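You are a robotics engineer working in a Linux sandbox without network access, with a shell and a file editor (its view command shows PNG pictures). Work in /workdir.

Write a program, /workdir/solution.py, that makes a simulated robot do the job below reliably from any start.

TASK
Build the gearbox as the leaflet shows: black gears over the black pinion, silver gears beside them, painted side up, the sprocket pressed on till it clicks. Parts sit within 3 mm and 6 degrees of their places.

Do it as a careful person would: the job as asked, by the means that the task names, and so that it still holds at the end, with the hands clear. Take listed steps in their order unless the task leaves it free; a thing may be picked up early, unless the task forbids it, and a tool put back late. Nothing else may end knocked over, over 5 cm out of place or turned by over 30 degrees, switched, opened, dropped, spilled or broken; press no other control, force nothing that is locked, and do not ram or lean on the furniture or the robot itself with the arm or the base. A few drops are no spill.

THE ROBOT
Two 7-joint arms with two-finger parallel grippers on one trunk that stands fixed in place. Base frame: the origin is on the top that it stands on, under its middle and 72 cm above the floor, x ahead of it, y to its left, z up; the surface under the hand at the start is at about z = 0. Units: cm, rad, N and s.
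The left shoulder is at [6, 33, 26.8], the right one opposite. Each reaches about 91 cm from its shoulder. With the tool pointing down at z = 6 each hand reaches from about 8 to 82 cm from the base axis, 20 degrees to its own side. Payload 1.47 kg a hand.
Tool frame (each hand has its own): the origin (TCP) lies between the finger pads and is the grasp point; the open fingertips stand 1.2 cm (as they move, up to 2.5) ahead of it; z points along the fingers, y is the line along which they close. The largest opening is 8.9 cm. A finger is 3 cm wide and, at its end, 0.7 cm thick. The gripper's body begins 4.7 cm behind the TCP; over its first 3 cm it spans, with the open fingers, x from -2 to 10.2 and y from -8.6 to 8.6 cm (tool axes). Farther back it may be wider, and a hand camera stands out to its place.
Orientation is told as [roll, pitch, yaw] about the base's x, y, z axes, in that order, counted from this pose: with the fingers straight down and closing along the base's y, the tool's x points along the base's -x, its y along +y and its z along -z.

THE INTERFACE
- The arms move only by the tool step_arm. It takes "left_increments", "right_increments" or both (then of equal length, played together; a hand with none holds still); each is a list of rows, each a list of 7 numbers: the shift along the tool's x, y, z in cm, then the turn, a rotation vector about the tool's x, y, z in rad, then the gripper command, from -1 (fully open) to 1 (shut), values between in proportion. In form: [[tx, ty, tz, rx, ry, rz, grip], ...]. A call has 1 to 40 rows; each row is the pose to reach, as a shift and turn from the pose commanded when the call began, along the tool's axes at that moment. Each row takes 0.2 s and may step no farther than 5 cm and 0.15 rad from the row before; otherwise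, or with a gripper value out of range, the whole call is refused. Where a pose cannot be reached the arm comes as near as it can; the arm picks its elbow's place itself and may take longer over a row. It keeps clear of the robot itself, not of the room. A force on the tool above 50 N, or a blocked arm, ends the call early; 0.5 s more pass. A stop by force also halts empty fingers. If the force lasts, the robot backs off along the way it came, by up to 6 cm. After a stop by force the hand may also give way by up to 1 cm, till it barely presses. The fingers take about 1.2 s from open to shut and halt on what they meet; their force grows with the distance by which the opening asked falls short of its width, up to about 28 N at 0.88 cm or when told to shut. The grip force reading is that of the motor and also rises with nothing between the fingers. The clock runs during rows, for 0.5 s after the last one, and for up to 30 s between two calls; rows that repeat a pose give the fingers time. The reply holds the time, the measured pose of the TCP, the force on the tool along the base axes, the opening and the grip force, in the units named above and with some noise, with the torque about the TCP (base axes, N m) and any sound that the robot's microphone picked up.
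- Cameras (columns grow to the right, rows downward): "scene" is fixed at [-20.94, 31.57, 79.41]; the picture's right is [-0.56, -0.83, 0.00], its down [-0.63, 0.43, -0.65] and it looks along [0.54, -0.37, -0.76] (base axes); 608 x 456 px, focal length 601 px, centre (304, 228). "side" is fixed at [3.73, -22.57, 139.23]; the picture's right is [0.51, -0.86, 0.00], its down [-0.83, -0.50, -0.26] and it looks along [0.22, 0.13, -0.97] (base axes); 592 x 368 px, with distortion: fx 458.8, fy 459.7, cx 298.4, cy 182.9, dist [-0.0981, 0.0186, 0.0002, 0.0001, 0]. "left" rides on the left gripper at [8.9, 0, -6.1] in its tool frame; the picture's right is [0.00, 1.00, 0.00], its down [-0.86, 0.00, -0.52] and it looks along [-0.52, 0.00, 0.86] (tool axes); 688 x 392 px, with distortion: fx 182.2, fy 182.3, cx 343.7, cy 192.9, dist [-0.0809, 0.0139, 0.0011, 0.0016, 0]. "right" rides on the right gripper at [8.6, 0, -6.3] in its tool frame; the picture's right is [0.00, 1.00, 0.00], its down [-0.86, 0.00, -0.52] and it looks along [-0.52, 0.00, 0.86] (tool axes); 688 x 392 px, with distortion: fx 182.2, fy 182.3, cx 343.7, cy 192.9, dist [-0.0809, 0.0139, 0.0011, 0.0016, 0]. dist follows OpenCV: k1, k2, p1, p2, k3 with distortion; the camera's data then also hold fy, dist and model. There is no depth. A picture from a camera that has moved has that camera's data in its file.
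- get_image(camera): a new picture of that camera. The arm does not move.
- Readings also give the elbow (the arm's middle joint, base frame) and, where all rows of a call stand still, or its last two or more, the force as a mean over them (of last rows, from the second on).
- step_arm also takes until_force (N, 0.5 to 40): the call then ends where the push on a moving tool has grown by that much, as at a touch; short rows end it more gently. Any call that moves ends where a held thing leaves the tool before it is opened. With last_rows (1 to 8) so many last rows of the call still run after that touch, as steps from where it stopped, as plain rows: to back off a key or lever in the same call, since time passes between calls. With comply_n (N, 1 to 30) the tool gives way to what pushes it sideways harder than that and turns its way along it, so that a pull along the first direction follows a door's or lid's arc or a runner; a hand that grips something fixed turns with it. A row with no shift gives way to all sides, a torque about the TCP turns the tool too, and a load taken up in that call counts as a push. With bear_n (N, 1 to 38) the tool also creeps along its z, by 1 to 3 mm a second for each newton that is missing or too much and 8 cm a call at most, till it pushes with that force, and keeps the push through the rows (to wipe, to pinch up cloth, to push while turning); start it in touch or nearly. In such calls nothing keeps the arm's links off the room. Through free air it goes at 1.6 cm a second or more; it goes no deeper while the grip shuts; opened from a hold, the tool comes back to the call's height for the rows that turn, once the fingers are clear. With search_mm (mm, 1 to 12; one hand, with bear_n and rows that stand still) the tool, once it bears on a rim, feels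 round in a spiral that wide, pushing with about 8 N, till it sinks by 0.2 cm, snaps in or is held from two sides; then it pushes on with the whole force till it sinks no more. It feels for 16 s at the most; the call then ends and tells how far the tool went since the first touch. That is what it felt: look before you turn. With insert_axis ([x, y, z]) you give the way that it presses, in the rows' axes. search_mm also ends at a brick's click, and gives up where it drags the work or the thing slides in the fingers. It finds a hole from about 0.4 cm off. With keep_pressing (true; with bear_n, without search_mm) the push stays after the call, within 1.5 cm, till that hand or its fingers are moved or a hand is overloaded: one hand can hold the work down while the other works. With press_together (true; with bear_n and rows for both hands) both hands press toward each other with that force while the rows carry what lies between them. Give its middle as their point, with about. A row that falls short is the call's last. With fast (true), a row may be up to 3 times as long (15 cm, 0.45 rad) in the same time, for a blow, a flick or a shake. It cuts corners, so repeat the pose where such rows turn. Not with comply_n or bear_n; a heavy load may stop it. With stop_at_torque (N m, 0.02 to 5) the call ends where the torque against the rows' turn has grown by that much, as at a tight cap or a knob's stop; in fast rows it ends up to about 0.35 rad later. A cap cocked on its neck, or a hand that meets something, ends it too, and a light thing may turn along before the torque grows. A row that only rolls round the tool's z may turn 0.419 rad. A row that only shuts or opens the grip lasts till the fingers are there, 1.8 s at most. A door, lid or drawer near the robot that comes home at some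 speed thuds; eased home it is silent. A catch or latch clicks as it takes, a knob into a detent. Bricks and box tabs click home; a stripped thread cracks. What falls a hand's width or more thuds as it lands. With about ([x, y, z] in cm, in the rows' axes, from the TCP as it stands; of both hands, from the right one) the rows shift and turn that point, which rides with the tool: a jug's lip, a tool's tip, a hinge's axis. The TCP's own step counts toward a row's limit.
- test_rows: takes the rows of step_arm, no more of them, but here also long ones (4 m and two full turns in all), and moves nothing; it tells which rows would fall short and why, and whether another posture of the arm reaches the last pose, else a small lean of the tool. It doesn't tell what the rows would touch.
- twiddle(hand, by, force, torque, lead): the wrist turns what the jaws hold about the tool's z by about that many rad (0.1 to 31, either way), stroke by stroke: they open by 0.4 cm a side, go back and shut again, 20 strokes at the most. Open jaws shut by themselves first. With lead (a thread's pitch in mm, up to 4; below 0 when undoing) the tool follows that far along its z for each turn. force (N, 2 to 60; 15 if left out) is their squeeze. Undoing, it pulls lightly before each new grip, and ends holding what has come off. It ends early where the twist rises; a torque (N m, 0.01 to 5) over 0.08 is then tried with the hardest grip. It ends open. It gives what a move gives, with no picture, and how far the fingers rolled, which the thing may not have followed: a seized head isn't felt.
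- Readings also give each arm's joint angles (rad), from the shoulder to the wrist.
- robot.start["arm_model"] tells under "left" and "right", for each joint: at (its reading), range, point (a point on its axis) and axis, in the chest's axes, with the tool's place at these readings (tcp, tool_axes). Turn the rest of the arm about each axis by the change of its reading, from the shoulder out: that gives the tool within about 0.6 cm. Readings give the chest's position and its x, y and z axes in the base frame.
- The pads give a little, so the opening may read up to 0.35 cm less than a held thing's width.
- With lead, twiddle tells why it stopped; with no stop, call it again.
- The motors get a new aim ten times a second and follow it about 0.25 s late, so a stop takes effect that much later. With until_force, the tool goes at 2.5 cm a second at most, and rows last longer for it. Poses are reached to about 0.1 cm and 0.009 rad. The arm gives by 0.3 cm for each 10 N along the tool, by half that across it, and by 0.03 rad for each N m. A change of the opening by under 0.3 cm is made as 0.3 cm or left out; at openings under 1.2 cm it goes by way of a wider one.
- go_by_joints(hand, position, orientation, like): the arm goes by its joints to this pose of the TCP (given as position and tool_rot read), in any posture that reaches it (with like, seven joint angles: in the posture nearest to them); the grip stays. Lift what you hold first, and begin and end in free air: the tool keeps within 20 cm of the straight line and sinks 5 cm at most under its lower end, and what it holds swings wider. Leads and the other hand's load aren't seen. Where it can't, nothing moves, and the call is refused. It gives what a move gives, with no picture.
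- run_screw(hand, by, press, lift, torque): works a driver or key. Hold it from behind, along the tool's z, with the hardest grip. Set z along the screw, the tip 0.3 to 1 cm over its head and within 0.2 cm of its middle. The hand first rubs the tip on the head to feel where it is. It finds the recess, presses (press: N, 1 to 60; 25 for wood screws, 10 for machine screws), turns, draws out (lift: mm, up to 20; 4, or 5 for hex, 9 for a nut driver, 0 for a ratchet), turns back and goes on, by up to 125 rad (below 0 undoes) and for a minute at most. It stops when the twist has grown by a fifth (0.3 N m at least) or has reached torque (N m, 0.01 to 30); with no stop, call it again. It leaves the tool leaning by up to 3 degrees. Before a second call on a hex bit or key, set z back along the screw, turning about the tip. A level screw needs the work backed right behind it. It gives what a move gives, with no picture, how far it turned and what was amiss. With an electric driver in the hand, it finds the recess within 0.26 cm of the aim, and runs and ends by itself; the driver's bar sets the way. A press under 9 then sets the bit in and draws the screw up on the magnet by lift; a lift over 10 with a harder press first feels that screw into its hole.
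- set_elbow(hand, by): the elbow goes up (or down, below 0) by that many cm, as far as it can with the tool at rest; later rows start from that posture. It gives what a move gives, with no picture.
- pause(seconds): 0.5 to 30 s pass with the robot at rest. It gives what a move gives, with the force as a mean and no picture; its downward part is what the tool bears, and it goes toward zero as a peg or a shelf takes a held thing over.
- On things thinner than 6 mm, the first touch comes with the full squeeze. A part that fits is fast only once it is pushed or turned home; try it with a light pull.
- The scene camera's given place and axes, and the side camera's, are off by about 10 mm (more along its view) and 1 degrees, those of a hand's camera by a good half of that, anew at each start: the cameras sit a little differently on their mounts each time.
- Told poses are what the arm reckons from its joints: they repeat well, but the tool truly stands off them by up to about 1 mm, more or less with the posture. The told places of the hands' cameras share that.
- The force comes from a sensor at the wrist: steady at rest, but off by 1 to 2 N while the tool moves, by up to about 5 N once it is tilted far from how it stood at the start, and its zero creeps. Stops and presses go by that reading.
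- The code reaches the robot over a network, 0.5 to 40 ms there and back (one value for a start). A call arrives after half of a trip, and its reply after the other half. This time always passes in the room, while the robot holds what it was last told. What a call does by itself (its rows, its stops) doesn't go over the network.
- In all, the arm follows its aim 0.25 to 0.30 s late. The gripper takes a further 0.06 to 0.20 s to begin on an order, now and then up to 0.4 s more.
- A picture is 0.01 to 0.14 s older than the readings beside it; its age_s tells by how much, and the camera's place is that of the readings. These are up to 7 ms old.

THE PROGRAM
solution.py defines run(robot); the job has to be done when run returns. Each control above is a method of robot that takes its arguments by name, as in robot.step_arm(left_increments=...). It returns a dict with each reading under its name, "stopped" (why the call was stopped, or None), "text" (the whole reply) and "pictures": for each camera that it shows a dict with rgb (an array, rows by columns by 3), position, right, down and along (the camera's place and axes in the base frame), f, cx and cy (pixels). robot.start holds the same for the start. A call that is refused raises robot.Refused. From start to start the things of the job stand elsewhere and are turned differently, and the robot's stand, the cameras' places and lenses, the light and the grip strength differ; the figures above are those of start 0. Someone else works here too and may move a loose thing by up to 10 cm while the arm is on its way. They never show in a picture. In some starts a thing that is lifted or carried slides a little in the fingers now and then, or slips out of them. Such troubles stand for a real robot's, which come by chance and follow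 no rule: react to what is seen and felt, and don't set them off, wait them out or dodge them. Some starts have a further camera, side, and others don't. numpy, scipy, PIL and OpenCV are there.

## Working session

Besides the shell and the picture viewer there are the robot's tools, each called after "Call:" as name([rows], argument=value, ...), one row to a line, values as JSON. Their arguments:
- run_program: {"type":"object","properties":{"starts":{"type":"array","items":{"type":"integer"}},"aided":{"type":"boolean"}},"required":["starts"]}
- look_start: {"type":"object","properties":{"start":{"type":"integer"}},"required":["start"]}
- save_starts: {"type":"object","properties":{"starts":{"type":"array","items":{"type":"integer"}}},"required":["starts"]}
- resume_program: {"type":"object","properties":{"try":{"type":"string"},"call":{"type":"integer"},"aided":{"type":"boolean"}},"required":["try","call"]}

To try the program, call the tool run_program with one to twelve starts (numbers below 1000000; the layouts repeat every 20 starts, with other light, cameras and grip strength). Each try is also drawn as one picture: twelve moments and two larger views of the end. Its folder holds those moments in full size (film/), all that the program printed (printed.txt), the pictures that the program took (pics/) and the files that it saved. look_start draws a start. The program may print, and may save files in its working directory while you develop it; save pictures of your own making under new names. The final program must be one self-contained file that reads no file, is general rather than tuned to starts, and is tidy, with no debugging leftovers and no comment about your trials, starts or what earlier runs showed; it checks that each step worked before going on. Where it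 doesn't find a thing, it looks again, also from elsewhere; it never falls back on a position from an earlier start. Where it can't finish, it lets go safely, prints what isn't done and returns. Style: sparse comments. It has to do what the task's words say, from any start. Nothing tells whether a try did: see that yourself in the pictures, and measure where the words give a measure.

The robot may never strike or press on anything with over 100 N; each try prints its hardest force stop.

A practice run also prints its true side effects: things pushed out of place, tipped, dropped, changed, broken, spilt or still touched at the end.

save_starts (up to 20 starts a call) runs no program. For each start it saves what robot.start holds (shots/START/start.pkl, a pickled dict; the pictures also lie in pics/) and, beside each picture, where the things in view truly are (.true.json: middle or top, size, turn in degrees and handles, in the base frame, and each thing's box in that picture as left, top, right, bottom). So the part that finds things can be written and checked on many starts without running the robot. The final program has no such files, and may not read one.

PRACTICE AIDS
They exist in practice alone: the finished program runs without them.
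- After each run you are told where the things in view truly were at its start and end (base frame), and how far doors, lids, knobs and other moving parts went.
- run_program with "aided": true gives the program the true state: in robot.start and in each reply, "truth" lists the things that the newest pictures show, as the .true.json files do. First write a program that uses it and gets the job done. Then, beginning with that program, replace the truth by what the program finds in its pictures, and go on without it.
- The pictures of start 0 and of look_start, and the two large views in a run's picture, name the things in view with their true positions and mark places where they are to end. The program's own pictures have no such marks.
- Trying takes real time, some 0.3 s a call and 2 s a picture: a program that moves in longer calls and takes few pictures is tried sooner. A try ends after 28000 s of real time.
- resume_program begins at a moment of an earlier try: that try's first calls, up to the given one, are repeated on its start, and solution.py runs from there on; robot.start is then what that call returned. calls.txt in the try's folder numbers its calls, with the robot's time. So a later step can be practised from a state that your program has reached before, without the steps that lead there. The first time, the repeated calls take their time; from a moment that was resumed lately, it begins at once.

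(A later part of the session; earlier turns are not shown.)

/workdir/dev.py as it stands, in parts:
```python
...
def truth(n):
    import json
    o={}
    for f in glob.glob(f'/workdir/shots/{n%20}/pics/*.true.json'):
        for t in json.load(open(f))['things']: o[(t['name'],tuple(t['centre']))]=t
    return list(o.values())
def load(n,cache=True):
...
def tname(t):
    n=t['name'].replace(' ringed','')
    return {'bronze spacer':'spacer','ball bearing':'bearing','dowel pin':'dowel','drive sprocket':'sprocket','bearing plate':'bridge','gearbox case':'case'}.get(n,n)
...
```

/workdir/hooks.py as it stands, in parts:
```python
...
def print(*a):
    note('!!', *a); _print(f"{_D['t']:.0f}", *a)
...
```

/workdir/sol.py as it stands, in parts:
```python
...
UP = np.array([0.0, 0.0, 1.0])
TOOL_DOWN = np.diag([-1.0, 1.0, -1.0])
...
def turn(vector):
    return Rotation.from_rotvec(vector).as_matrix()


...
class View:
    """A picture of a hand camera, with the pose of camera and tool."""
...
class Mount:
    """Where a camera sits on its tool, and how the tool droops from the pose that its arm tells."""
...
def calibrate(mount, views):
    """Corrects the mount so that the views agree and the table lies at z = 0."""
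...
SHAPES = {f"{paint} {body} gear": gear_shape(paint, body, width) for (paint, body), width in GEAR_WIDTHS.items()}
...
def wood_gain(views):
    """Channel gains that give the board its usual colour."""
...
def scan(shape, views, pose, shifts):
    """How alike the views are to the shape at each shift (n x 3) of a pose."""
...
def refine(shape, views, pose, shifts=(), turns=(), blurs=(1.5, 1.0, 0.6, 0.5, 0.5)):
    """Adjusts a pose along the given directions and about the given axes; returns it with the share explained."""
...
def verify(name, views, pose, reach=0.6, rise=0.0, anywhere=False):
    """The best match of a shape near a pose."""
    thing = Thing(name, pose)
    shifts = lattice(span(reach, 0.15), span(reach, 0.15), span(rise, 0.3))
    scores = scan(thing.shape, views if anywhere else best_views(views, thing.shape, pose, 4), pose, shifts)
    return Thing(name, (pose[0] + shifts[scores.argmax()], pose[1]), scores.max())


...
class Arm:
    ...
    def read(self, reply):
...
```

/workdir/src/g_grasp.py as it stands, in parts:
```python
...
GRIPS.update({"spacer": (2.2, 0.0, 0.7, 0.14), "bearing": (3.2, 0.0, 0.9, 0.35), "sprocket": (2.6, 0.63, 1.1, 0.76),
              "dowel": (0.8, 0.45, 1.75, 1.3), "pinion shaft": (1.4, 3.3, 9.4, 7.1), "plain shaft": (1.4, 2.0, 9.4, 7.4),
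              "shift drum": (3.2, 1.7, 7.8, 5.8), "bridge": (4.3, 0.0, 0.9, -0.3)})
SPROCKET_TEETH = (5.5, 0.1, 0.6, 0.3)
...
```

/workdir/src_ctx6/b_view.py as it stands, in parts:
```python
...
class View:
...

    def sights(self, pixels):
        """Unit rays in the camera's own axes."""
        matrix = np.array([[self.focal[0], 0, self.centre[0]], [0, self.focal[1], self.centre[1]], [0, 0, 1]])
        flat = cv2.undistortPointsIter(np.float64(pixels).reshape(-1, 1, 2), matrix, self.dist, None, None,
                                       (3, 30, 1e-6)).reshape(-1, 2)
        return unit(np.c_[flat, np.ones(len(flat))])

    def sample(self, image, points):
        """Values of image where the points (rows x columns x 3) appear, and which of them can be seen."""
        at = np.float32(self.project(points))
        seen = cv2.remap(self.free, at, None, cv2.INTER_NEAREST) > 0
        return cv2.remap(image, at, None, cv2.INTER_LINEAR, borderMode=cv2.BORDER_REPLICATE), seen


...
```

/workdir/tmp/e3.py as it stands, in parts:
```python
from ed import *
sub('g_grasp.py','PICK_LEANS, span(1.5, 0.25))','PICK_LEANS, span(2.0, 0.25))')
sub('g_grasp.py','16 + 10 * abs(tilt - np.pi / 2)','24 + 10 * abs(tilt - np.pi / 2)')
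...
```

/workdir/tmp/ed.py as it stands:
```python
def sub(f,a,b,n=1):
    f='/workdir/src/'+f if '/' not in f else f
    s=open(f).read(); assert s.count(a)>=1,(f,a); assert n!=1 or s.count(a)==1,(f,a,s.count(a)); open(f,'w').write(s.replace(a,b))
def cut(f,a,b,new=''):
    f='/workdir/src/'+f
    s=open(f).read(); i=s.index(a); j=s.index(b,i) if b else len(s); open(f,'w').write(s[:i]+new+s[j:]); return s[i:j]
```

```bash
cd /workdir; export PYTHONPATH=tmp:$PYTHONPATH; cat > tmp/e5.py <<'E'
from ed import *
cut('b_view.py','    def sights','    def sample','')
sub('g_grasp.py','''              "dowel": (0.8, 0.45, 1.75, 1.3), "pinion shaft": (1.4, 3.3, 9.4, 7.1), "plain shaft": (1.4, 2.0, 9.4, 7.4),
              "shift drum": (3.2, 1.7, 7.8, 5.8), "bridge": (4.3, 0.0, 0.9, -0.3)})''','''              "dowel": (0.8, 0.45, 1.75, 1.3), "bridge": (4.3, 0.0, 0.9, -0.3), "shift drum": (3.2, 1.7, 7.8, 5.8),
              "pinion shaft": (1.4, 3.3, 9.4, 7.1), "plain shaft": (1.4, 2.0, 9.4, 7.4)})''')
E
./py tmp/e5.py; ./py final.py; ./py -c "import solution"; cp solution.py final_v1.py; md5sum solution.py
```

```text
lines 1615 long [] False
once []
attrs never read set()
0501291da603decab0d73b4b89ee0071  solution.py
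```

Call:
run_program(starts=[100,101,102,103,104,105,106,107,108,109])

```text
start 100: the program ran to its end; ended at 893 s after 529 calls; force stops 0; side effects: none; picture: runs/034_start100/film.png
truly, at the start (base frame, cm): pinion shaft middle [44.0, 0.0, 6.6], turned -90.0 degrees; plain shaft middle [44.0, -6.0, 7.3], turned -90.0 degrees; red ringed silver gear middle [16.5, 20.1, 0.7], turned -167.0 degrees; yellow ringed silver gear middle [33.5, 10.5, 2.2], turned -90.0 degrees; yellow ringed black gear middle [27.6, 13.0, 2.2], turned 110.0 degrees; blue ringed silver gear middle [36.4, 18.4, 2.2], turned 47.0 degrees; blue ringed black gear middle [33.6, -34.7, 2.2], turned -85.0 degrees; green ringed silver gear middle [36.5, -24.2, 2.2], turned 25.0 degrees; green ringed black gear middle [45.4, 16.5, 2.2], turned -76.0 degrees; bronze spacer middle [50.2, 23.3, 1.9], turned -117.0 degrees; dowel pin middle [24.0, -22.8, 3.0], turned -90.0 degrees; ball bearing middle [49.1, -28.0, 2.0], turned 12.0 degrees; bronze spacer middle [18.6, 11.6, 0.4], turned 45.0 degrees; dowel pin middle [24.0, -27.0, 3.0], turned -90.0 degrees; ball bearing middle [20.3, -25.6, 1.4], turned 82.0 degrees; shift drum middle [44.0, -12.5, 6.8], turned -90.0 degrees
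truly, at the end (base frame, cm): pinion shaft middle [28.5, -2.8, 7.2], turned -90.0 degrees; plain shaft middle [28.5, -7.0, 7.9], turned -75.0 degrees; red ringed silver gear middle [28.5, -7.0, 5.2], turned 93.0 degrees; yellow ringed silver gear middle [28.4, -7.0, 6.6], turned -106.0 degrees; yellow ringed black gear middle [28.5, -2.8, 6.6], turned 58.0 degrees; blue ringed silver gear middle [28.4, -7.0, 8.0], turned 33.0 degrees; blue ringed black gear middle [28.5, -2.8, 8.0], turned -40.0 degrees; green ringed silver gear middle [28.5, -7.0, 9.4], turned 129.0 degrees; green ringed black gear middle [28.5, -2.8, 9.4], turned -77.0 degrees; bronze spacer middle [28.5, -7.0, 10.5], turned -57.0 degrees; dowel pin middle [28.5, 1.2, 11.0], turned -60.0 degrees; ball bearing middle [28.4, -2.8, 11.7], turned -33.0 degrees; bronze spacer middle [28.5, -2.8, 10.5], turned -48.0 degrees; dowel pin middle [28.5, -15.2, 11.0], turned -59.0 degrees; ball bearing middle [28.5, -7.0, 11.7], turned 168.0 degrees; shift drum middle [28.5, -12.0, 7.4], turned -91.0 degrees

start 101: the program ran to its end; ended at 942 s after 552 calls; force stops 0; side effects: none; picture: runs/034_start101/film.png
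truly, at the start (base frame, cm): pinion shaft middle [44.0, 5.0, 6.6], turned -90.0 degrees; plain shaft middle [44.0, -1.0, 7.3], turned -90.0 degrees; red ringed silver gear middle [22.7, 21.0, 2.2], turned 2.0 degrees; yellow ringed silver gear middle [33.5, 15.5, 2.2], turned -90.0 degrees; yellow ringed black gear middle [24.7, 15.0, 2.2], turned -90.0 degrees; blue ringed silver gear middle [37.0, 28.1, 2.2], turned -25.0 degrees; blue ringed black gear middle [32.5, -25.6, 2.2], turned -90.0 degrees; green ringed silver gear middle [41.0, -12.6, 2.2], turned -101.0 degrees; green ringed black gear middle [48.5, 17.5, 2.2], turned 21.0 degrees; bronze spacer middle [16.8, 21.4, 0.4], turned -28.0 degrees; dowel pin middle [24.0, -17.8, 3.0], turned -90.0 degrees; ball bearing middle [23.2, -37.3, 2.0], turned 118.0 degrees; bronze spacer middle [47.9, 11.2, 1.9], turned -90.0 degrees; dowel pin middle [24.0, -22.0, 3.0], turned -90.0 degrees; ball bearing middle [50.7, -21.6, 2.0], turned -10.0 degrees; shift drum middle [44.0, -7.5, 6.8], turned -90.0 degrees
truly, at the end (base frame, cm): pinion shaft middle [28.5, 2.2, 7.2], turned -90.0 degrees; plain shaft middle [28.5, -2.0, 7.9], turned -90.0 degrees; red ringed silver gear middle [28.5, -2.0, 5.2], turned -34.0 degrees; yellow ringed silver gear middle [28.5, -2.0, 6.6], turned -103.0 degrees; yellow ringed black gear middle [28.5, 2.2, 6.6], turned -100.0 degrees; blue ringed silver gear middle [28.5, -2.0, 8.0], turned -70.0 degrees; blue ringed black gear middle [28.5, 2.2, 8.0], turned -59.0 degrees; green ringed silver gear middle [28.5, -2.0, 9.4], turned -86.0 degrees; green ringed black gear middle [28.5, 2.2, 9.4], turned -75.0 degrees; bronze spacer middle [28.5, -2.0, 10.5], turned -124.0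 degrees; ball bearing middle [28.5, -2.0, 11.7], turned -153.0 degrees; bronze spacer middle [28.5, 2.2, 10.5], turned -59.0 degrees; dowel pin middle [28.5, -10.2, 11.0], turned -58.0 degrees; ball bearing middle [28.5, 2.2, 11.7], turned -70.0 degrees; shift drum middle [28.5, -7.0, 7.4], turned -90.0 degrees; bearing plate middle [28.5, -2.0, 11.4], turned -90.0 degrees
green black gear: it slipped out of the fingers
bearing: it slipped out of the fingers

start 102: the program ran to its end; ended at 934 s after 545 calls; force stops 0; side effects: none; picture: runs/034_start102/film.png
truly, at the start (base frame, cm): pinion shaft middle [44.0, 5.0, 6.6], turned -90.0 degrees; plain shaft middle [44.0, -1.0, 7.3], turned -90.0 degrees; red ringed silver gear middle [25.5, 24.2, 2.2], turned -65.0 degrees; yellow ringed silver gear middle [36.1, 17.2, 2.2], turned -67.0 degrees; yellow ringed black gear middle [21.3, 17.2, 2.2], turned 112.0 degrees; blue ringed silver gear middle [33.5, 27.1, 2.2], turned 31.0 degrees; blue ringed black gear middle [32.5, -25.6, 2.2], turned -90.0 degrees; green ringed silver gear middle [29.4, -17.6, 2.2], turned -45.0 degrees; green ringed black gear middle [51.9, 21.7, 2.2], turned -116.0 degrees; bronze spacer middle [43.1, 23.5, 1.9], turned -13.0 degrees; dowel pin middle [24.0, -17.8, 3.0], turned -90.0 degrees; ball bearing middle [23.5, -37.3, 2.0], turned 97.0 degrees; bronze spacer middle [51.6, 10.9, 1.9], turned 165.0 degrees; dowel pin middle [24.0, -22.0, 3.0], turned -90.0 degrees; ball bearing middle [19.9, -31.3, 1.2], turned -81.0 degrees; shift drum middle [44.0, -7.5, 6.8], turned -90.0 degrees
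truly, at the end (base frame, cm): pinion shaft middle [28.5, 2.2, 7.2], turned -85.0 degrees; plain shaft middle [28.5, -2.0, 7.9], turned -92.0 degrees; red ringed silver gear middle [28.5, -2.0, 5.2], turned -96.0 degrees; yellow ringed silver gear middle [28.5, -2.0, 6.6], turned -78.0 degrees; yellow ringed black gear middle [28.5, 2.2, 6.6], turned 83.0 degrees; blue ringed silver gear middle [28.5, -2.0, 8.0], turned 2.0 degrees; blue ringed black gear middle [28.5, 2.2, 8.0], turned -60.0 degrees; green ringed silver gear middle [28.5, -2.0, 9.4], turned -46.0 degrees; green ringed black gear middle [28.5, 2.3, 9.4], turned -56.0 degrees; bronze spacer middle [28.5, 2.2, 10.5], turned -43.0 degrees; dowel pin middle [28.5, 6.2, 11.0], turned -58.0 degrees; ball bearing middle [28.5, 2.2, 11.7], turned 168.0 degrees; bronze spacer middle [28.5, -2.0, 10.5], turned -136.0 degrees; dowel pin middle [28.5, -10.2, 11.0], turned -59.0 degrees; ball bearing middle [28.5, -2.0, 11.7], turned -5.0 degrees; shift drum middle [28.5, -7.0, 7.4], turned -90.0 degrees

start 103: the program ran to its end; ended at 848 s after 495 calls; force stops 0; side effects: none; picture: runs/034_start103/film.png
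truly, at the start (base frame, cm): pinion shaft middle [44.0, 5.0, 6.6], turned -90.0 degrees; plain shaft middle [44.0, -1.0, 7.3], turned -90.0 degrees; red ringed silver gear middle [23.1, 26.4, 2.2], turned -178.0 degrees; yellow ringed silver gear middle [35.1, 15.3, 2.2], turned -171.0 degrees; yellow ringed black gear middle [19.2, 19.1, 0.7], turned -23.0 degrees; blue ringed silver gear middle [32.1, 22.6, 2.2], turned 125.0 degrees; blue ringed black gear middle [32.5, -25.6, 2.2], turned -90.0 degrees; green ringed silver gear middle [32.0, -18.5, 2.2], turned -90.0 degrees; green ringed black gear middle [42.7, 21.0, 2.2], turned -90.0 degrees; bronze spacer middle [50.5, 10.8, 1.9], turned -8.0 degrees; dowel pin middle [24.0, -17.8, 3.0], turned -90.0 degrees; ball bearing middle [48.3, -22.0, 2.0], turned 40.0 degrees; bronze spacer middle [50.0, 27.5, 1.9], turned 107.0 degrees; dowel pin middle [24.0, -22.0, 3.0], turned -90.0 degrees; ball bearing middle [24.3, -35.7, 2.0], turned 91.0 degrees; shift drum middle [44.0, -7.5, 6.8], turned -90.0 degrees
truly, at the end (base frame, cm): pinion shaft middle [28.5, 2.2, 7.2], turned -90.0 degrees; plain shaft middle [28.5, -2.0, 7.9], turned -79.0 degrees; red ringed silver gear middle [28.5, -2.0, 5.2], turned 154.0 degrees; yellow ringed silver gear middle [28.5, -2.0, 6.6], turned -170.0 degrees; yellow ringed black gear middle [28.6, 2.2, 6.6], turned -113.0 degrees; blue ringed silver gear middle [28.5, -2.1, 8.0], turned 95.0 degrees; blue ringed black gear middle [28.5, 2.2, 8.0], turned -60.0 degrees; green ringed silver gear middle [28.6, -2.0, 9.4], turned -75.0 degrees; green ringed black gear middle [28.6, 2.2, 9.4], turned -120.0 degrees; dowel pin middle [28.5, 6.2, 11.0], turned -58.0 degrees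; ball bearing middle [28.5, 2.2, 11.7], turned -5.0 degrees; bronze spacer middle [28.6, -2.0, 10.5], turned 152.0 degrees; dowel pin middle [28.5, -10.2, 11.0], turned -57.0 degrees; ball bearing middle [28.5, -2.0, 11.7], turned 122.0 degrees; shift drum middle [28.5, -7.0, 7.4], turned -90.0 degrees; bearing plate middle [28.5, -2.0, 11.4], turned -90.0 degrees

start 104: the program ran to its end; ended at 1289 s after 748 calls; force stops 0; side effects: none; picture: runs/034_start104/film.png
truly, at the start (base frame, cm): pinion shaft middle [44.0, 10.0, 6.6], turned -90.0 degrees; plain shaft middle [44.0, 4.0, 7.3], turned -90.0 degrees; red ringed silver gear middle [17.9, 29.4, 0.7], turned 29.0 degrees; yellow ringed silver gear middle [29.5, 20.8, 2.2], turned -100.0 degrees; yellow ringed black gear middle [20.2, 21.2, 1.6], turned -83.0 degrees; blue ringed silver gear middle [33.6, 28.2, 2.2], turned -139.0 degrees; blue ringed black gear middle [32.5, -20.6, 2.2], turned -90.0 degrees; green ringed silver gear middle [34.1, -12.7, 2.2], turned 154.0 degrees; green ringed black gear middle [42.7, 22.6, 2.2], turned -11.0 degrees; bronze spacer middle [53.7, 29.2, 0.4], turned -147.0 degrees; dowel pin middle [24.0, -12.8, 3.0], turned -90.0 degrees; ball bearing middle [27.7, -26.7, 2.0], turned 65.0 degrees; bronze spacer middle [27.3, 30.6, 1.9], turned 41.0 degrees; dowel pin middle [24.0, -17.0, 3.0], turned -90.0 degrees; ball bearing middle [20.2, -30.7, 1.3], turned -64.0 degrees; shift drum middle [44.0, -2.5, 6.8], turned -90.0 degrees
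truly, at the end (base frame, cm): pinion shaft middle [28.6, 7.2, 7.2], turned -91.0 degrees; plain shaft middle [28.6, 3.0, 7.9], turned -90.0 degrees; red ringed silver gear middle [28.6, 3.0, 5.2], turned -102.0 degrees; yellow ringed silver gear middle [28.5, 3.0, 6.6], turned -129.0 degrees; yellow ringed black gear middle [28.5, 7.1, 6.6], turned 55.0 degrees; blue ringed silver gear middle [28.6, 3.0, 8.0], turned 176.0 degrees; blue ringed black gear middle [28.6, 7.2, 8.0], turned -76.0 degrees; green ringed silver gear middle [28.6, 3.0, 9.4], turned 139.0 degrees; green ringed black gear middle [28.6, 7.2, 9.4], turned -41.0 degrees; bronze spacer middle [28.6, 3.0, 10.5], turned 138.0 degrees; dowel pin middle [28.6, 11.2, 11.0], turned -75.0 degrees; ball bearing middle [28.6, 7.2, 11.7], turned 80.0 degrees; bronze spacer middle [28.6, 7.2, 10.5], turned 18.0 degrees; dowel pin middle [28.6, -5.2, 11.0], turned -82.0 degrees; ball bearing middle [28.6, 3.0, 11.7], turned 4.0 degrees; shift drum middle [28.6, -2.0, 7.4], turned -90.0 degrees
spacer: it is no longer where it was
dowel: the fingertips do not feel it in its seat

start 105: the program ran to its end; ended at 860 s after 507 calls; force stops 1, the hardest at 50 N; side effects: none; picture: runs/034_start105/film.png
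truly, at the start (base frame, cm): pinion shaft middle [44.0, 0.0, 6.6], turned -90.0 degrees; plain shaft middle [44.0, -6.0, 7.3], turned -90.0 degrees; red ringed silver gear middle [25.3, 19.4, 2.2], turned 31.0 degrees; yellow ringed silver gear middle [35.0, 11.5, 2.2], turned -155.0 degrees; yellow ringed black gear middle [18.1, 4.0, 0.7], turned -174.0 degrees; blue ringed silver gear middle [35.9, 21.8, 2.2], turned 163.0 degrees; blue ringed black gear middle [33.5, -32.4, 2.2], turned 76.0 degrees; green ringed silver gear middle [32.0, -23.5, 2.2], turned -90.0 degrees; green ringed black gear middle [43.9, 13.3, 2.2], turned -45.0 degrees; bronze spacer middle [49.8, 14.9, 1.9], turned -100.0 degrees; dowel pin middle [24.0, -22.8, 3.0], turned -90.0 degrees; ball bearing middle [48.5, -25.9, 2.0], turned -1.0 degrees; bronze spacer middle [50.4, -1.4, 1.9], turned -156.0 degrees; dowel pin middle [24.0, -27.0, 3.0], turned -90.0 degrees; ball bearing middle [23.6, -32.6, 2.0], turned 104.0 degrees; shift drum middle [44.0, -12.5, 6.8], turned -90.0 degrees
truly, at the end (base frame, cm): pinion shaft middle [28.6, -2.8, 7.2], turned -91.0 degrees; plain shaft middle [28.5, -7.0, 7.9], turned -76.0 degrees; red ringed silver gear middle [28.5, -7.0, 5.2], turned 12.0 degrees; yellow ringed silver gear middle [28.5, -7.0, 6.6], turned -169.0 degrees; yellow ringed black gear middle [28.6, -2.8, 6.6], turned 95.0 degrees; blue ringed silver gear middle [28.6, -7.0, 8.0], turned 133.0 degrees; blue ringed black gear middle [28.5, -2.8, 8.0], turned 122.0 degrees; green ringed silver gear middle [28.5, -7.0, 9.4], turned -76.0 degrees; green ringed black gear middle [28.6, -2.8, 9.4], turned -105.0 degrees; bronze spacer middle [28.6, -2.8, 10.5], turned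 -40.0 degrees; dowel pin middle [28.5, 1.2, 11.0], turned -57.0 degrees; ball bearing middle [28.6, -2.8, 11.7], turned -61.0 degrees; bronze spacer middle [28.6, -7.0, 10.5], turned -81.0 degrees; dowel pin middle [28.5, -15.2, 11.0], turned -59.0 degrees; ball bearing middle [28.5, -7.0, 11.7], turned 119.0 degrees; shift drum middle [28.5, -12.0, 7.4], turned -91.0 degrees
bearing: the right arm was stopped: stopped in row 4 (right hand): the force on the tool passed its limit at 50 N (the readings are from after the stop); the commanded pose is now the measured one

start 106: the program ran to its end; ended at 1125 s after 670 calls; force stops 0; side effects: none; picture: runs/034_start106/film.png
truly, at the start (base frame, cm): pinion shaft middle [44.0, -5.0, 6.6], turned -90.0 degrees; plain shaft middle [44.0, -11.0, 7.3], turned -90.0 degrees; red ringed silver gear middle [16.9, 17.8, 0.7], turned 20.0 degrees; yellow ringed silver gear middle [32.0, 7.3, 2.2], turned 165.0 degrees; yellow ringed black gear middle [21.3, 7.8, 2.2], turned 25.0 degrees; blue ringed silver gear middle [32.2, 18.1, 2.2], turned 27.0 degrees; blue ringed black gear middle [35.7, -36.2, 2.2], turned -137.0 degrees; green ringed silver gear middle [30.2, -29.6, 2.2], turned 97.0 degrees; green ringed black gear middle [46.0, 11.7, 2.2], turned 46.0 degrees; bronze spacer middle [50.0, 2.7, 1.9], turned 167.0 degrees; dowel pin middle [24.0, -27.8, 3.0], turned -90.0 degrees; ball bearing middle [21.2, -38.9, 2.0], turned -94.0 degrees; bronze spacer middle [49.4, -17.5, 1.9], turned 81.0 degrees; dowel pin middle [24.0, -32.0, 3.0], turned -90.0 degrees; ball bearing middle [40.0, -22.4, 2.0], turned -24.0 degrees; shift drum middle [44.0, -17.5, 6.8], turned -90.0 degrees
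truly, at the end (base frame, cm): pinion shaft middle [28.5, -7.8, 7.2], turned -76.0 degrees; plain shaft middle [28.5, -12.0, 7.9], turned -78.0 degrees; red ringed silver gear middle [28.4, -11.9, 5.2], turned -72.0 degrees; yellow ringed silver gear middle [28.5, -12.0, 6.6], turned 146.0 degrees; yellow ringed black gear middle [28.5, -7.8, 6.6], turned 3.0 degrees; blue ringed silver gear middle [28.5, -11.9, 8.0], turned 9.0 degrees; blue ringed black gear middle [28.4, -7.8, 8.0], turned -78.0 degrees; green ringed silver gear middle [28.5, -11.9, 9.4], turned 166.0 degrees; green ringed black gear middle [28.5, -7.7, 9.4], turned 21.0 degrees; bronze spacer middle [28.5, -7.8, 10.5], turned -123.0 degrees; ball bearing middle [28.5, -12.0, 11.7], turned 10.0 degrees; bronze spacer middle [28.5, -12.0, 10.5], turned -169.0 degrees; dowel pin middle [28.5, -20.2, 11.0], turned -58.0 degrees; ball bearing middle [28.5, -7.7, 11.7], turned 50.0 degrees; shift drum middle [28.5, -17.0, 7.4], turned -90.0 degrees; bearing plate middle [28.5, -12.0, 11.4], turned -90.0 degrees
yellow black gear: the fingers did not close on it as they should
green black gear: it slipped out of the fingers
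spacer: it does not go into its seat
sprocket: it slipped out of the fingers

start 107: the program ran to its end; ended at 976 s after 559 calls; force stops 0; side effects: none; picture: runs/034_start107/film.png
truly, at the start (base frame, cm): pinion shaft middle [44.0, 15.0, 6.6], turned -90.0 degrees; plain shaft middle [44.0, 9.0, 7.3], turned -90.0 degrees; red ringed silver gear middle [16.4, 42.9, 0.7], turned -38.0 degrees; yellow ringed silver gear middle [35.0, 29.9, 2.2], turned -87.0 degrees; yellow ringed black gear middle [24.7, 25.0, 2.2], turned -90.0 degrees; blue ringed silver gear middle [34.1, 37.7, 2.2], turned 56.0 degrees; blue ringed black gear middle [28.4, -17.1, 2.2], turned -89.0 degrees; green ringed silver gear middle [29.6, -8.2, 2.2], turned -36.0 degrees; green ringed black gear middle [42.3, 32.8, 2.2], turned -54.0 degrees; bronze spacer middle [39.7, 15.3, 1.9], turned -59.0 degrees; dowel pin middle [24.0, -7.8, 3.0], turned -90.0 degrees; ball bearing middle [40.7, -3.2, 2.0], turned -149.0 degrees; bronze spacer middle [50.2, 31.8, 1.9], turned -103.0 degrees; ball bearing middle [20.2, -24.7, 1.4], turned -77.0 degrees; shift drum middle [44.0, 2.5, 6.8], turned -90.0 degrees; bearing plate middle [42.5, -16.0, 2.8], turned -90.0 degrees
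truly, at the end (base frame, cm): pinion shaft middle [28.5, 12.2, 7.2], turned -90.0 degrees; plain shaft middle [28.5, 7.9, 7.9], turned -87.0 degrees; red ringed silver gear middle [28.5, 7.9, 5.2], turned -171.0 degrees; yellow ringed silver gear middle [28.5, 7.9, 6.6], turned -118.0 degrees; yellow ringed black gear middle [28.5, 12.1, 6.6], turned -123.0 degrees; blue ringed silver gear middle [28.5, 7.9, 8.0], turned -5.0 degrees; blue ringed black gear middle [28.5, 12.1, 8.0], turned -90.0 degrees; green ringed silver gear middle [28.5, 7.9, 9.4], turned -100.0 degrees; green ringed black gear middle [28.5, 12.1, 9.4], turned -100.0 degrees; bronze spacer middle [28.4, 7.9, 10.5], turned -150.0 degrees; dowel pin middle [28.5, 16.2, 11.0], turned -76.0 degrees; ball bearing middle [28.5, 12.1, 11.7], turned -149.0 degrees; bronze spacer middle [28.5, 12.1, 10.5], turned -104.0 degrees; dowel pin middle [28.5, -0.3, 11.0], turned -76.0 degrees; ball bearing middle [28.5, 7.9, 11.7], turned 73.0 degrees; shift drum middle [28.5, 3.0, 7.4], turned -105.0 degrees

start 108: the program ran to its end; ended at 1061 s after 612 calls; force stops 0; side effects: none; picture: runs/034_start108/film.png
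truly, at the start (base frame, cm): pinion shaft middle [39.0, 10.0, 6.6], turned -90.0 degrees; plain shaft middle [39.0, 4.0, 7.3], turned -90.0 degrees; red ringed silver gear middle [20.3, 27.0, 2.2], turned -149.0 degrees; yellow ringed silver gear middle [28.5, 20.5, 2.2], turned -90.0 degrees; yellow ringed black gear middle [11.5, 21.6, 0.7], turned 129.0 degrees; blue ringed silver gear middle [33.6, 34.4, 2.2], turned -3.0 degrees; blue ringed black gear middle [29.8, -21.2, 2.2], turned 147.0 degrees; green ringed silver gear middle [28.9, -12.7, 2.2], turned -145.0 degrees; green ringed black gear middle [40.8, 25.2, 2.2], turned 169.0 degrees; bronze spacer middle [41.8, 32.8, 1.9], turned 24.0 degrees; dowel pin middle [19.0, -12.8, 3.0], turned -90.0 degrees; ball bearing middle [15.3, -23.4, 1.4], turned 123.0 degrees; bronze spacer middle [49.6, 16.9, 0.4], turned -164.0 degrees; dowel pin middle [19.0, -17.0, 3.0], turned -90.0 degrees; ball bearing middle [33.9, -6.4, 2.0], turned -99.0 degrees; shift drum middle [39.0, -2.5, 6.8], turned -90.0 degrees
truly, at the end (base frame, cm): pinion shaft middle [23.5, 7.2, 7.2], turned -90.0 degrees; plain shaft middle [23.5, 3.0, 7.9], turned -90.0 degrees; red ringed silver gear middle [23.5, 3.0, 5.2], turned 168.0 degrees; yellow ringed silver gear middle [23.6, 2.9, 6.6], turned -103.0 degrees; yellow ringed black gear middle [23.5, 7.2, 6.6], turned 146.0 degrees; blue ringed silver gear middle [23.6, 3.0, 8.0], turned -48.0 degrees; blue ringed black gear middle [23.5, 7.2, 8.0], turned 162.0 degrees; green ringed silver gear middle [23.5, 3.0, 9.4], turned -159.0 degrees; green ringed black gear middle [23.6, 7.2, 9.4], turned 139.0 degrees; bronze spacer middle [23.6, 7.2, 10.5], turned -6.0 degrees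; dowel pin middle [23.6, 11.2, 11.0], turned -75.0 degrees; ball bearing middle [23.6, 2.9, 11.7], turned 12.0 degrees; bronze spacer middle [23.5, 3.0, 10.5], turned 105.0 degrees; dowel pin middle [23.5, -5.2, 11.0], turned -59.0 degrees; ball bearing middle [23.6, 7.2, 11.7], turned 171.0 degrees; shift drum middle [23.5, -2.0, 7.4], turned -90.0 degrees

start 109: the program ran to its end; ended at 978 s after 583 calls; force stops 0; side effects: none; picture: runs/034_start109/film.png
truly, at the start (base frame, cm): pinion shaft middle [44.0, -5.0, 6.6], turned -90.0 degrees; plain shaft middle [44.0, -11.0, 7.3], turned -90.0 degrees; red ringed silver gear middle [17.3, 19.8, 0.7], turned 134.0 degrees; yellow ringed silver gear middle [31.7, 8.1, 2.2], turned 79.0 degrees; yellow ringed black gear middle [15.5, 0.4, 0.7], turned -17.0 degrees; blue ringed silver gear middle [34.5, 14.5, 2.2], turned -90.0 degrees; blue ringed black gear middle [36.4, -35.6, 2.2], turned 124.0 degrees; green ringed silver gear middle [32.0, -28.5, 2.2], turned -90.0 degrees; green ringed black gear middle [41.2, 10.3, 2.2], turned -157.0 degrees; bronze spacer middle [21.5, 11.5, 1.9], turned 152.0 degrees; dowel pin middle [24.0, -27.8, 3.0], turned -90.0 degrees; ball bearing middle [49.1, -29.2, 2.0], turned -177.0 degrees; bronze spacer middle [47.7, 17.3, 1.9], turned 27.0 degrees; dowel pin middle [24.0, -32.0, 3.0], turned -90.0 degrees; ball bearing middle [23.6, -36.4, 2.0], turned 94.0 degrees; shift drum middle [44.0, -17.5, 6.8], turned -90.0 degrees
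truly, at the end (base frame, cm): pinion shaft middle [28.6, -7.8, 7.2], turned -75.0 degrees; plain shaft middle [28.6, -12.0, 7.9], turned -79.0 degrees; red ringed silver gear middle [28.6, -12.1, 5.2], turned -136.0 degrees; yellow ringed silver gear middle [28.6, -12.1, 6.6], turned 64.0 degrees; yellow ringed black gear middle [28.6, -7.8, 6.6], turned -49.0 degrees; blue ringed silver gear middle [28.6, -12.0, 8.0], turned -105.0 degrees; blue ringed black gear middle [28.6, -7.8, 8.0], turned 169.0 degrees; green ringed silver gear middle [28.6, -12.1, 9.4], turned 77.0 degrees; green ringed black gear middle [28.6, -7.8, 9.4], turned 173.0 degrees; bronze spacer middle [28.6, -7.8, 10.5], turned 122.0 degrees; ball bearing middle [28.6, -7.8, 11.7], turned 143.0 degrees; bronze spacer middle [28.6, -12.0, 10.5], turned 27.0 degrees; dowel pin middle [28.6, -20.2, 11.0], turned -58.0 degrees; ball bearing middle [28.6, -12.0, 11.7], turned -130.0 degrees; shift drum middle [28.6, -17.0, 7.4], turned -90.0 degrees; bearing plate middle [28.6, -12.0, 11.4], turned -90.0 degrees
blue black gear: it is no longer where it was
green black gear: it slipped out of the fingers
bearing: it slipped out of the fingers
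```

```bash
cd /workdir; ls runs/034_start104 runs/034_start104/film; ls runs/034_start104/pics | tail -8; tail -30 runs/034_start104/calls.txt | cut -c1-260; cat runs/034_start104/printed.txt
```

```text
runs/034_start104:
calls.txt
film
film.png
pics
printed.txt
solution.py

runs/034_start104/film:
00_0s.png
01_39s.png
02_74s.png
03_161s.png
04_227s.png
05_315s.png
06_434s.png
07_607s.png
08_794s.png
09_982s.png
10_1147s.png
11_1289s.png
783_right.json
783_right.png
787_right.json
787_right.png
791_right.json
791_right.png
804_right.json
804_right.png
719 1243.6 s step_arm
720 1244.5 s step_arm
721 1245.7 s step_arm
722 1245.7 s get_image
723 1247.2 s test_rows
724 1250.1 s step_arm
725 1255.3 s step_arm
726 1255.3 s get_image
727 1256.3 s step_arm
728 1258.2 s step_arm
729 1260.4 s step_arm
730 1260.4 s get_image
731 1262.2 s step_arm
732 1263.5 s step_arm
733 1266.4 s step_arm
734 1266.4 s get_image
735 1267.8 s step_arm
736 1268.7 s step_arm
737 1271.2 s step_arm
738 1272.7 s step_arm
739 1274.4 s step_arm
740 1276.2 s step_arm
741 1277.7 s step_arm
742 1279.6 s step_arm
743 1280.9 s step_arm
744 1281.8 s step_arm
745 1283.0 s step_arm
746 1283.0 s get_image
747 1284.5 s step_arm
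748 1289.1 s step_arm
spacer: it is no longer where it was
dowel: the fingertips do not feel it in its seat
```

View /workdir/runs/034_start104/film.png

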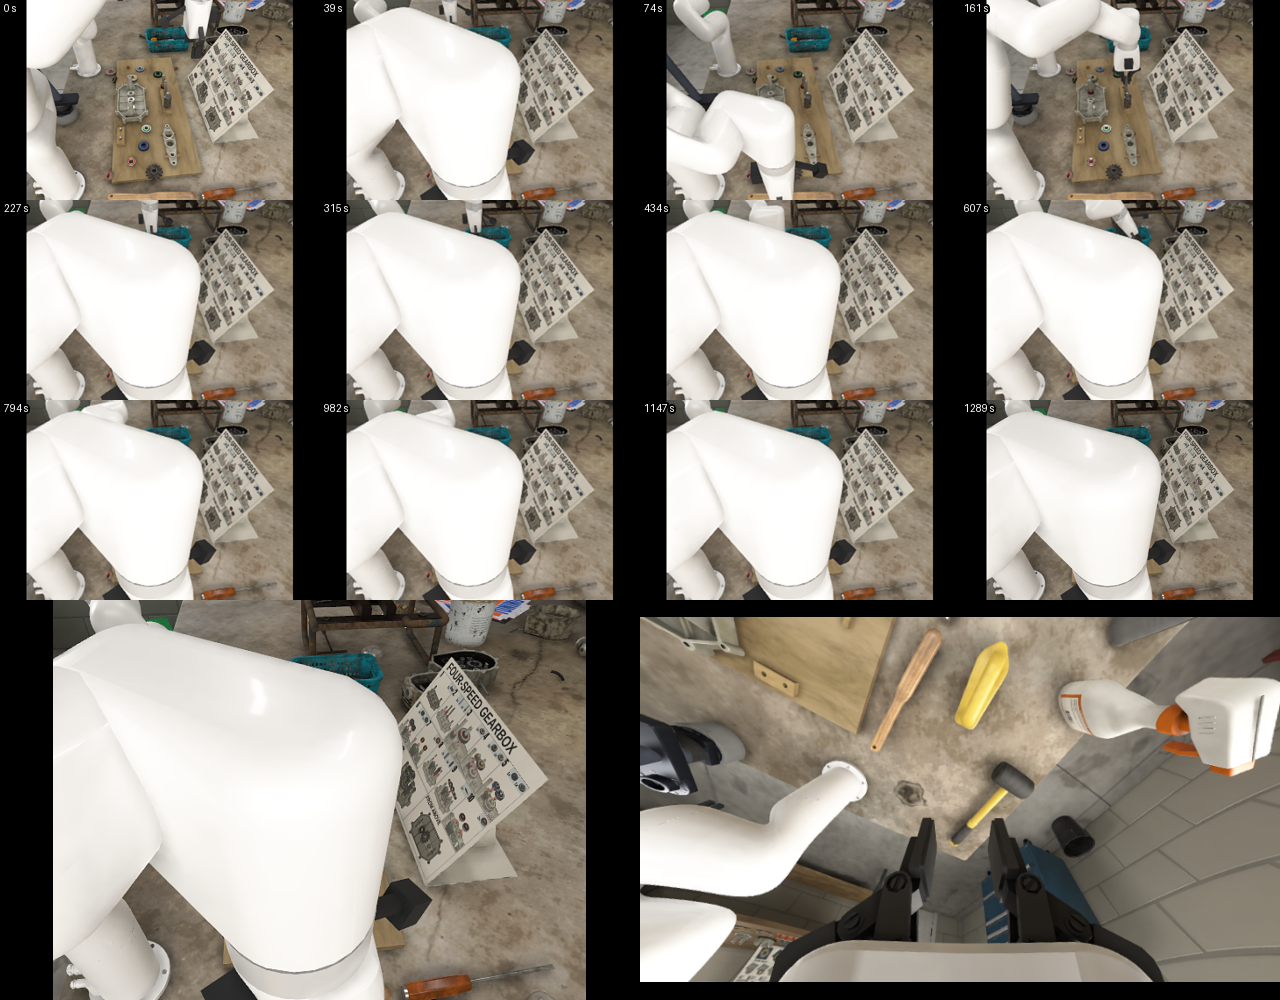

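```bash
cd /workdir; cat runs/034_start104/pics/804_right.json; echo; ls runs/034_start104/pics | head -12; cat > tmp/endpics.py <<'E'
import sys,glob,json,cv2,numpy as np,re
tiles=[]
for d in sorted(glob.glob(f'runs/{sys.argv[1]}_start*')):
    f=sorted(glob.glob(d+'/pics/*.png'),key=lambda s:int(s.split('/')[-1].split('_')[0]))[-1]
    im=cv2.imread(f)[40:290,200:490]; im=cv2.resize(im,None,fx=1.35,fy=1.35,interpolation=cv2.INTER_CUBIC)
    cv2.putText(im,d.split('start')[1],(5,22),0,0.8,(0,0,255),2); tiles.append(im)
while len(tiles)%4: tiles.append(tiles[0]*0)
cv2.imwrite('tmp/o.png',np.vstack([np.hstack(tiles[i:i+4]) for i in range(0,len(tiles),4)]))
E
./py tmp/endpics.py 034
```

```text
{"position": [34.79, 11.46, 25.31], "right": [1.0, -0.0024, 0.0036], "down": [-0.0039, -0.8559, 0.5173], "along": [0.0019, -0.5173, -0.8559], "f": 182.2, "cx": 343.7, "cy": 192.9, "fy": 182.3, "dist": [-0.0809, 0.0139, 0.0011, 0.0016, 0], "model": "radial", "age_s": 0.091}
000_left.json
000_left.png
000_right.json
000_right.png
000_scene.json
000_scene.png
000_side.json
000_side.png
007_left.json
007_left.png
010_left.json
010_left.png
```

View /workdir/tmp/o.png

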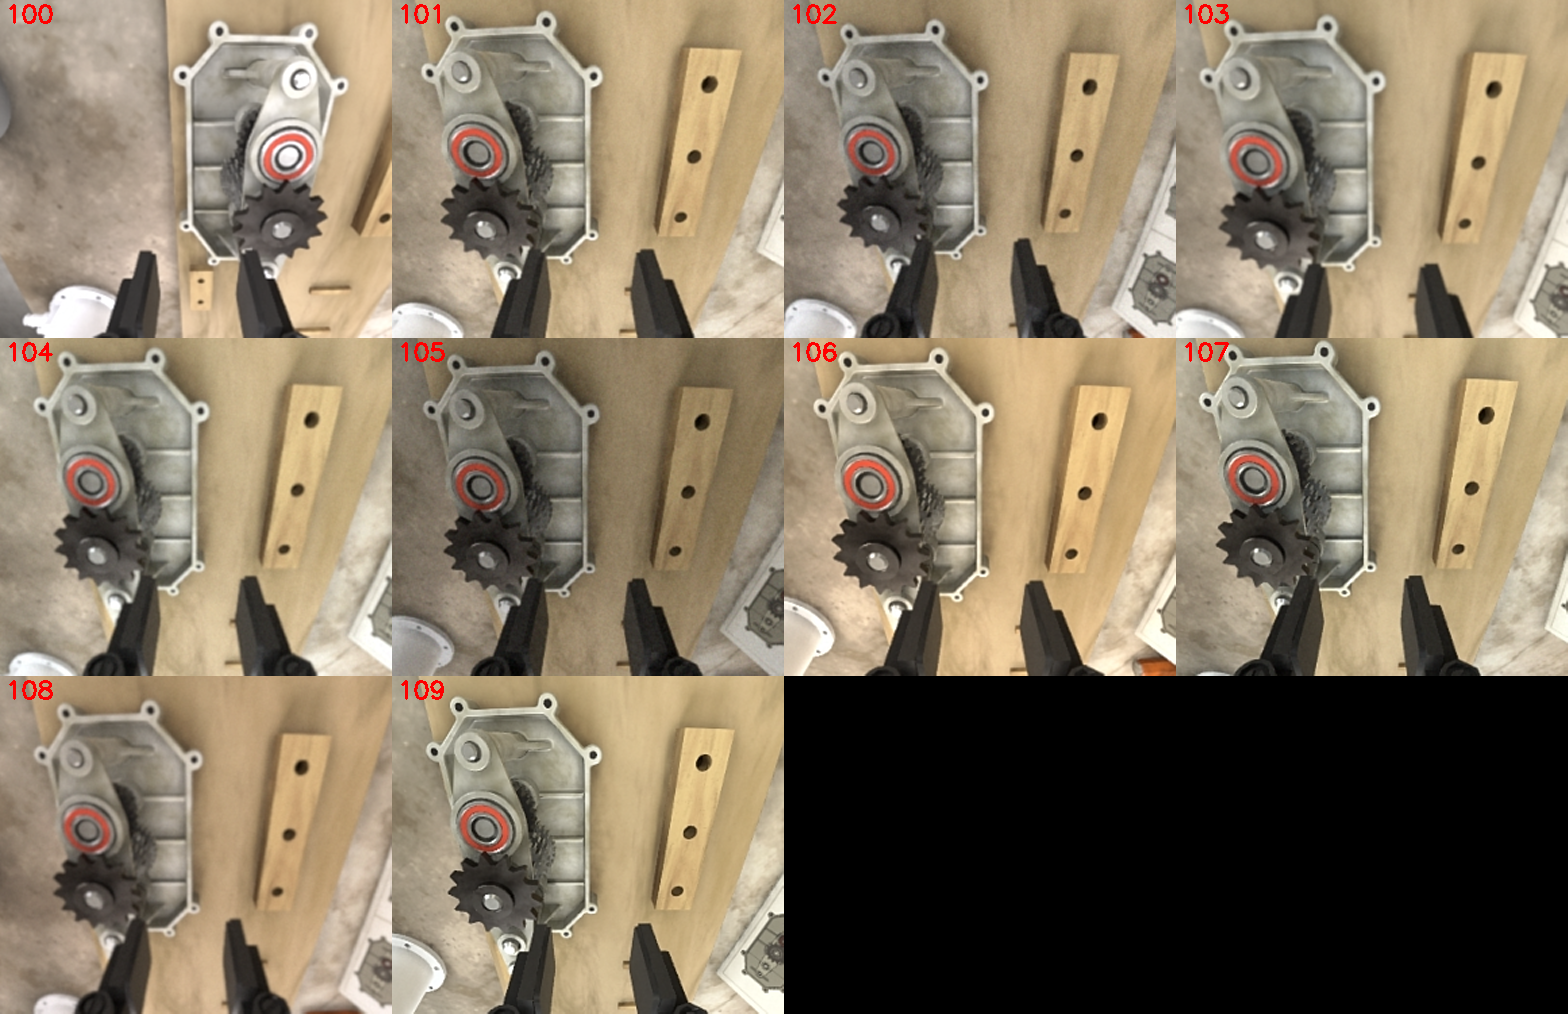

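```bash
cd /workdir; export PYTHONPATH=tmp:$PYTHONPATH; cat > tmp/endm.py <<'E'
from dev import *
import json
def pic(f):
    p=json.load(open(f[:-4]+'.json')); p['rgb']=cv2.imread(f)[:,:,::-1].copy(); return p
def pics(d): return sorted(glob.glob(d+'/pics/*.png'),key=lambda s:int(s.split('/')[-1].split('_')[0]))
s0=pickle.load(open('shots/0/start.pkl','rb'))
def mount(h):
    return Mount(s0['pictures'][h],np.array(s0[h+'_position']),Rotation.from_euler('xyz',s0[h+'_tool_rot']).as_matrix()@TOOL_DOWN,np.array([6,33 if h=='left' else -33,0.]))
if __name__=='__main__':
  for d in sorted(glob.glob(f'runs/{sys.argv[1]}_start*')):
    F=pics(d); h=F[-1].split('_')[-1][:-4]; M=mount(h)
    V=[View(pic(f),M,8.8) for f in [f for f in F if f.endswith(h+'.png')][1:12]]
    calibrate(M,V); g=wood_gain(V); v=View(pic(F[-1]),M,3.7); v.gain=g
    c=next(t for t in truth(int(d.split('start')[1])) if tname(t)=='case')['centre']
    pose=(np.array([c[0],c[1],1.5]),turn(np.pi/2*UP))
    pose=refine(SHAPES['lugs'],[v],verify('lugs',[v],pose,0.9,anywhere=True).pose,np.eye(3),[UP])[0]
    out=[]
    for name,al,home in (('sprocket',0,10.6),('bearing',4.2,9.7),('bridge',0,9.4)):
        r=np.arange(-0.6,1.3,0.05); sc=scan(SHAPES[name],[v],(pose[0]+pose[1]@[al,0,home],pose[1]),r[:,None]*UP)
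        out.append(f'{name} {r[sc.argmax()]:+.2f} ({sc.max():.2f})')
    print(d[5:],pose[0],*out,flush=True)
E
./py tmp/endm.py 034; cat > tmp/seq.py <<'E'
from endm import *
d=sys.argv[1]; F=pics('runs/'+d)[int(sys.argv[2]):int(sys.argv[3])]
T=[]
for f in F:
    im=cv2.resize(cv2.imread(f)[60:300,214:474],None,fx=1.0,fy=1.0); cv2.putText(im,f.split('/')[-1][:5],(3,18),0,0.6,(0,0,255),2); T.append(im)
while len(T)%6: T.append(T[0]*0)
cv2.imwrite('tmp/o.png',np.vstack([np.hstack(T[i:i+6]) for i in range(0,len(T),6)]))
E
ls runs/034_start104/pics/*.png | wc -l; grep get_image runs/034_start104/calls.txt | awk '{printf "%d:%d ",NR+3,$2}'
```

```text
139
4:15 5:18 6:22 7:23 8:25 9:27 10:29 11:32 12:34 13:37 14:39 15:50 16:53 17:56 18:57 19:59 20:62 21:64 22:67 23:69 24:72 25:74 26:111 27:116 28:121 29:127 30:148 31:152 32:158 33:163 34:169 35:180 36:197 37:202 38:224 39:227 40:230 41:242 42:247 43:253 44:269 45:278 46:283 47:312 48:315 49:318 50:327 51:332 52:339 53:353 54:362 55:367 56:373 57:390 58:399 59:404 60:410 61:424 62:433 63:439 64:444 65:460 66:469 67:474 68:478 69:491 70:500 71:506 72:510 73:525 74:546 75:559 76:562 77:565 78:579 79:584 80:589 81:601 82:612 83:617 84:639 85:642 86:646 87:658 88:663 89:669 90:682 91:692 92:697 93:703 94:748 95:753 96:757 97:787 98:790 99:794 100:823 101:830 102:852 103:855 104:858 105:883 106:890 107:926 108:929 109:932 110:959 111:964 112:970 113:1023 114:1029 115:1034 116:1040 117:1057 118:1065 119:1070 120:1076 121:1089 122:1098 123:1103 124:1109 125:1141 126:1155 127:1160 128:1183 129:1186 130:1190 131:1202 132:1206 133:1212 134:1245 135:1255 136:1260 137:1266 138:1283 Traceback (most recent call last):
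  File "/workdir/tmp/endm.py", line 14, in <module>
    c=next(t for t in truth(int(d.split('start')[1])) if tname(t)=='case')['centre']
      ~~~~^^^^^^^^^^^^^^^^^^^^^^^^^^^^^^^^^^^^^^^^^^^^^^^^^^^^^^^^^^^^^^^^
StopIteration
```

```bash
cd /workdir; export PYTHONPATH=tmp:$PYTHONPATH; ./py - <<'E'
s=open('tmp/endm.py').read()
s=s.replace("c=next(t for t in truth(int(d.split('start')[1])) if tname(t)=='case')['centre']","c=np.array(next(t for t in truth(int(d.split('start')[1])) if tname(t)=='plain shaft')['centre'])+[-15.5,-1,0]")
open('tmp/endm.py','w').write(s)
E
./py tmp/endm.py 034; ./py tmp/seq.py 034_start104 91 113
```

```text
034_start100 [28.41 -6.98  1.46] sprocket +0.00 (0.48) bearing +0.00 (0.77) bridge -0.35 (0.10)
034_start101 [28.41 -1.89  1.49] sprocket +0.10 (0.31) bearing +0.00 (0.84) bridge -0.25 (0.14)
034_start102 [28.53 -1.82  1.5 ] sprocket +0.10 (0.34) bearing +0.00 (0.84) bridge -0.30 (0.14)
034_start103 [28.61 -1.95  1.52] sprocket +0.05 (0.34) bearing -0.15 (0.84) bridge -0.45 (0.14)
034_start104 [28.64  2.92  1.52] sprocket +0.00 (0.35) bearing -0.25 (0.84) bridge -0.55 (0.13)
034_start105 [28.48 -7.    1.48] sprocket +0.05 (0.29) bearing -0.20 (0.83) bridge -0.30 (0.14)
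034_start106 [ 28.44 -11.97   1.5 ] sprocket +0.00 (0.36) bearing +0.00 (0.80) bridge -0.30 (0.13)
034_start107 [28.42  7.94  1.49] sprocket +0.15 (0.31) bearing +0.00 (0.81) bridge -0.25 (0.11)
034_start108 [23.53  2.99  1.47] sprocket +0.15 (0.29) bearing +0.00 (0.81) bridge -0.55 (0.15)
034_start109 [ 28.53 -12.18   1.5 ] sprocket +0.00 (0.36) bearing -0.25 (0.83) bridge -0.60 (0.12)
```

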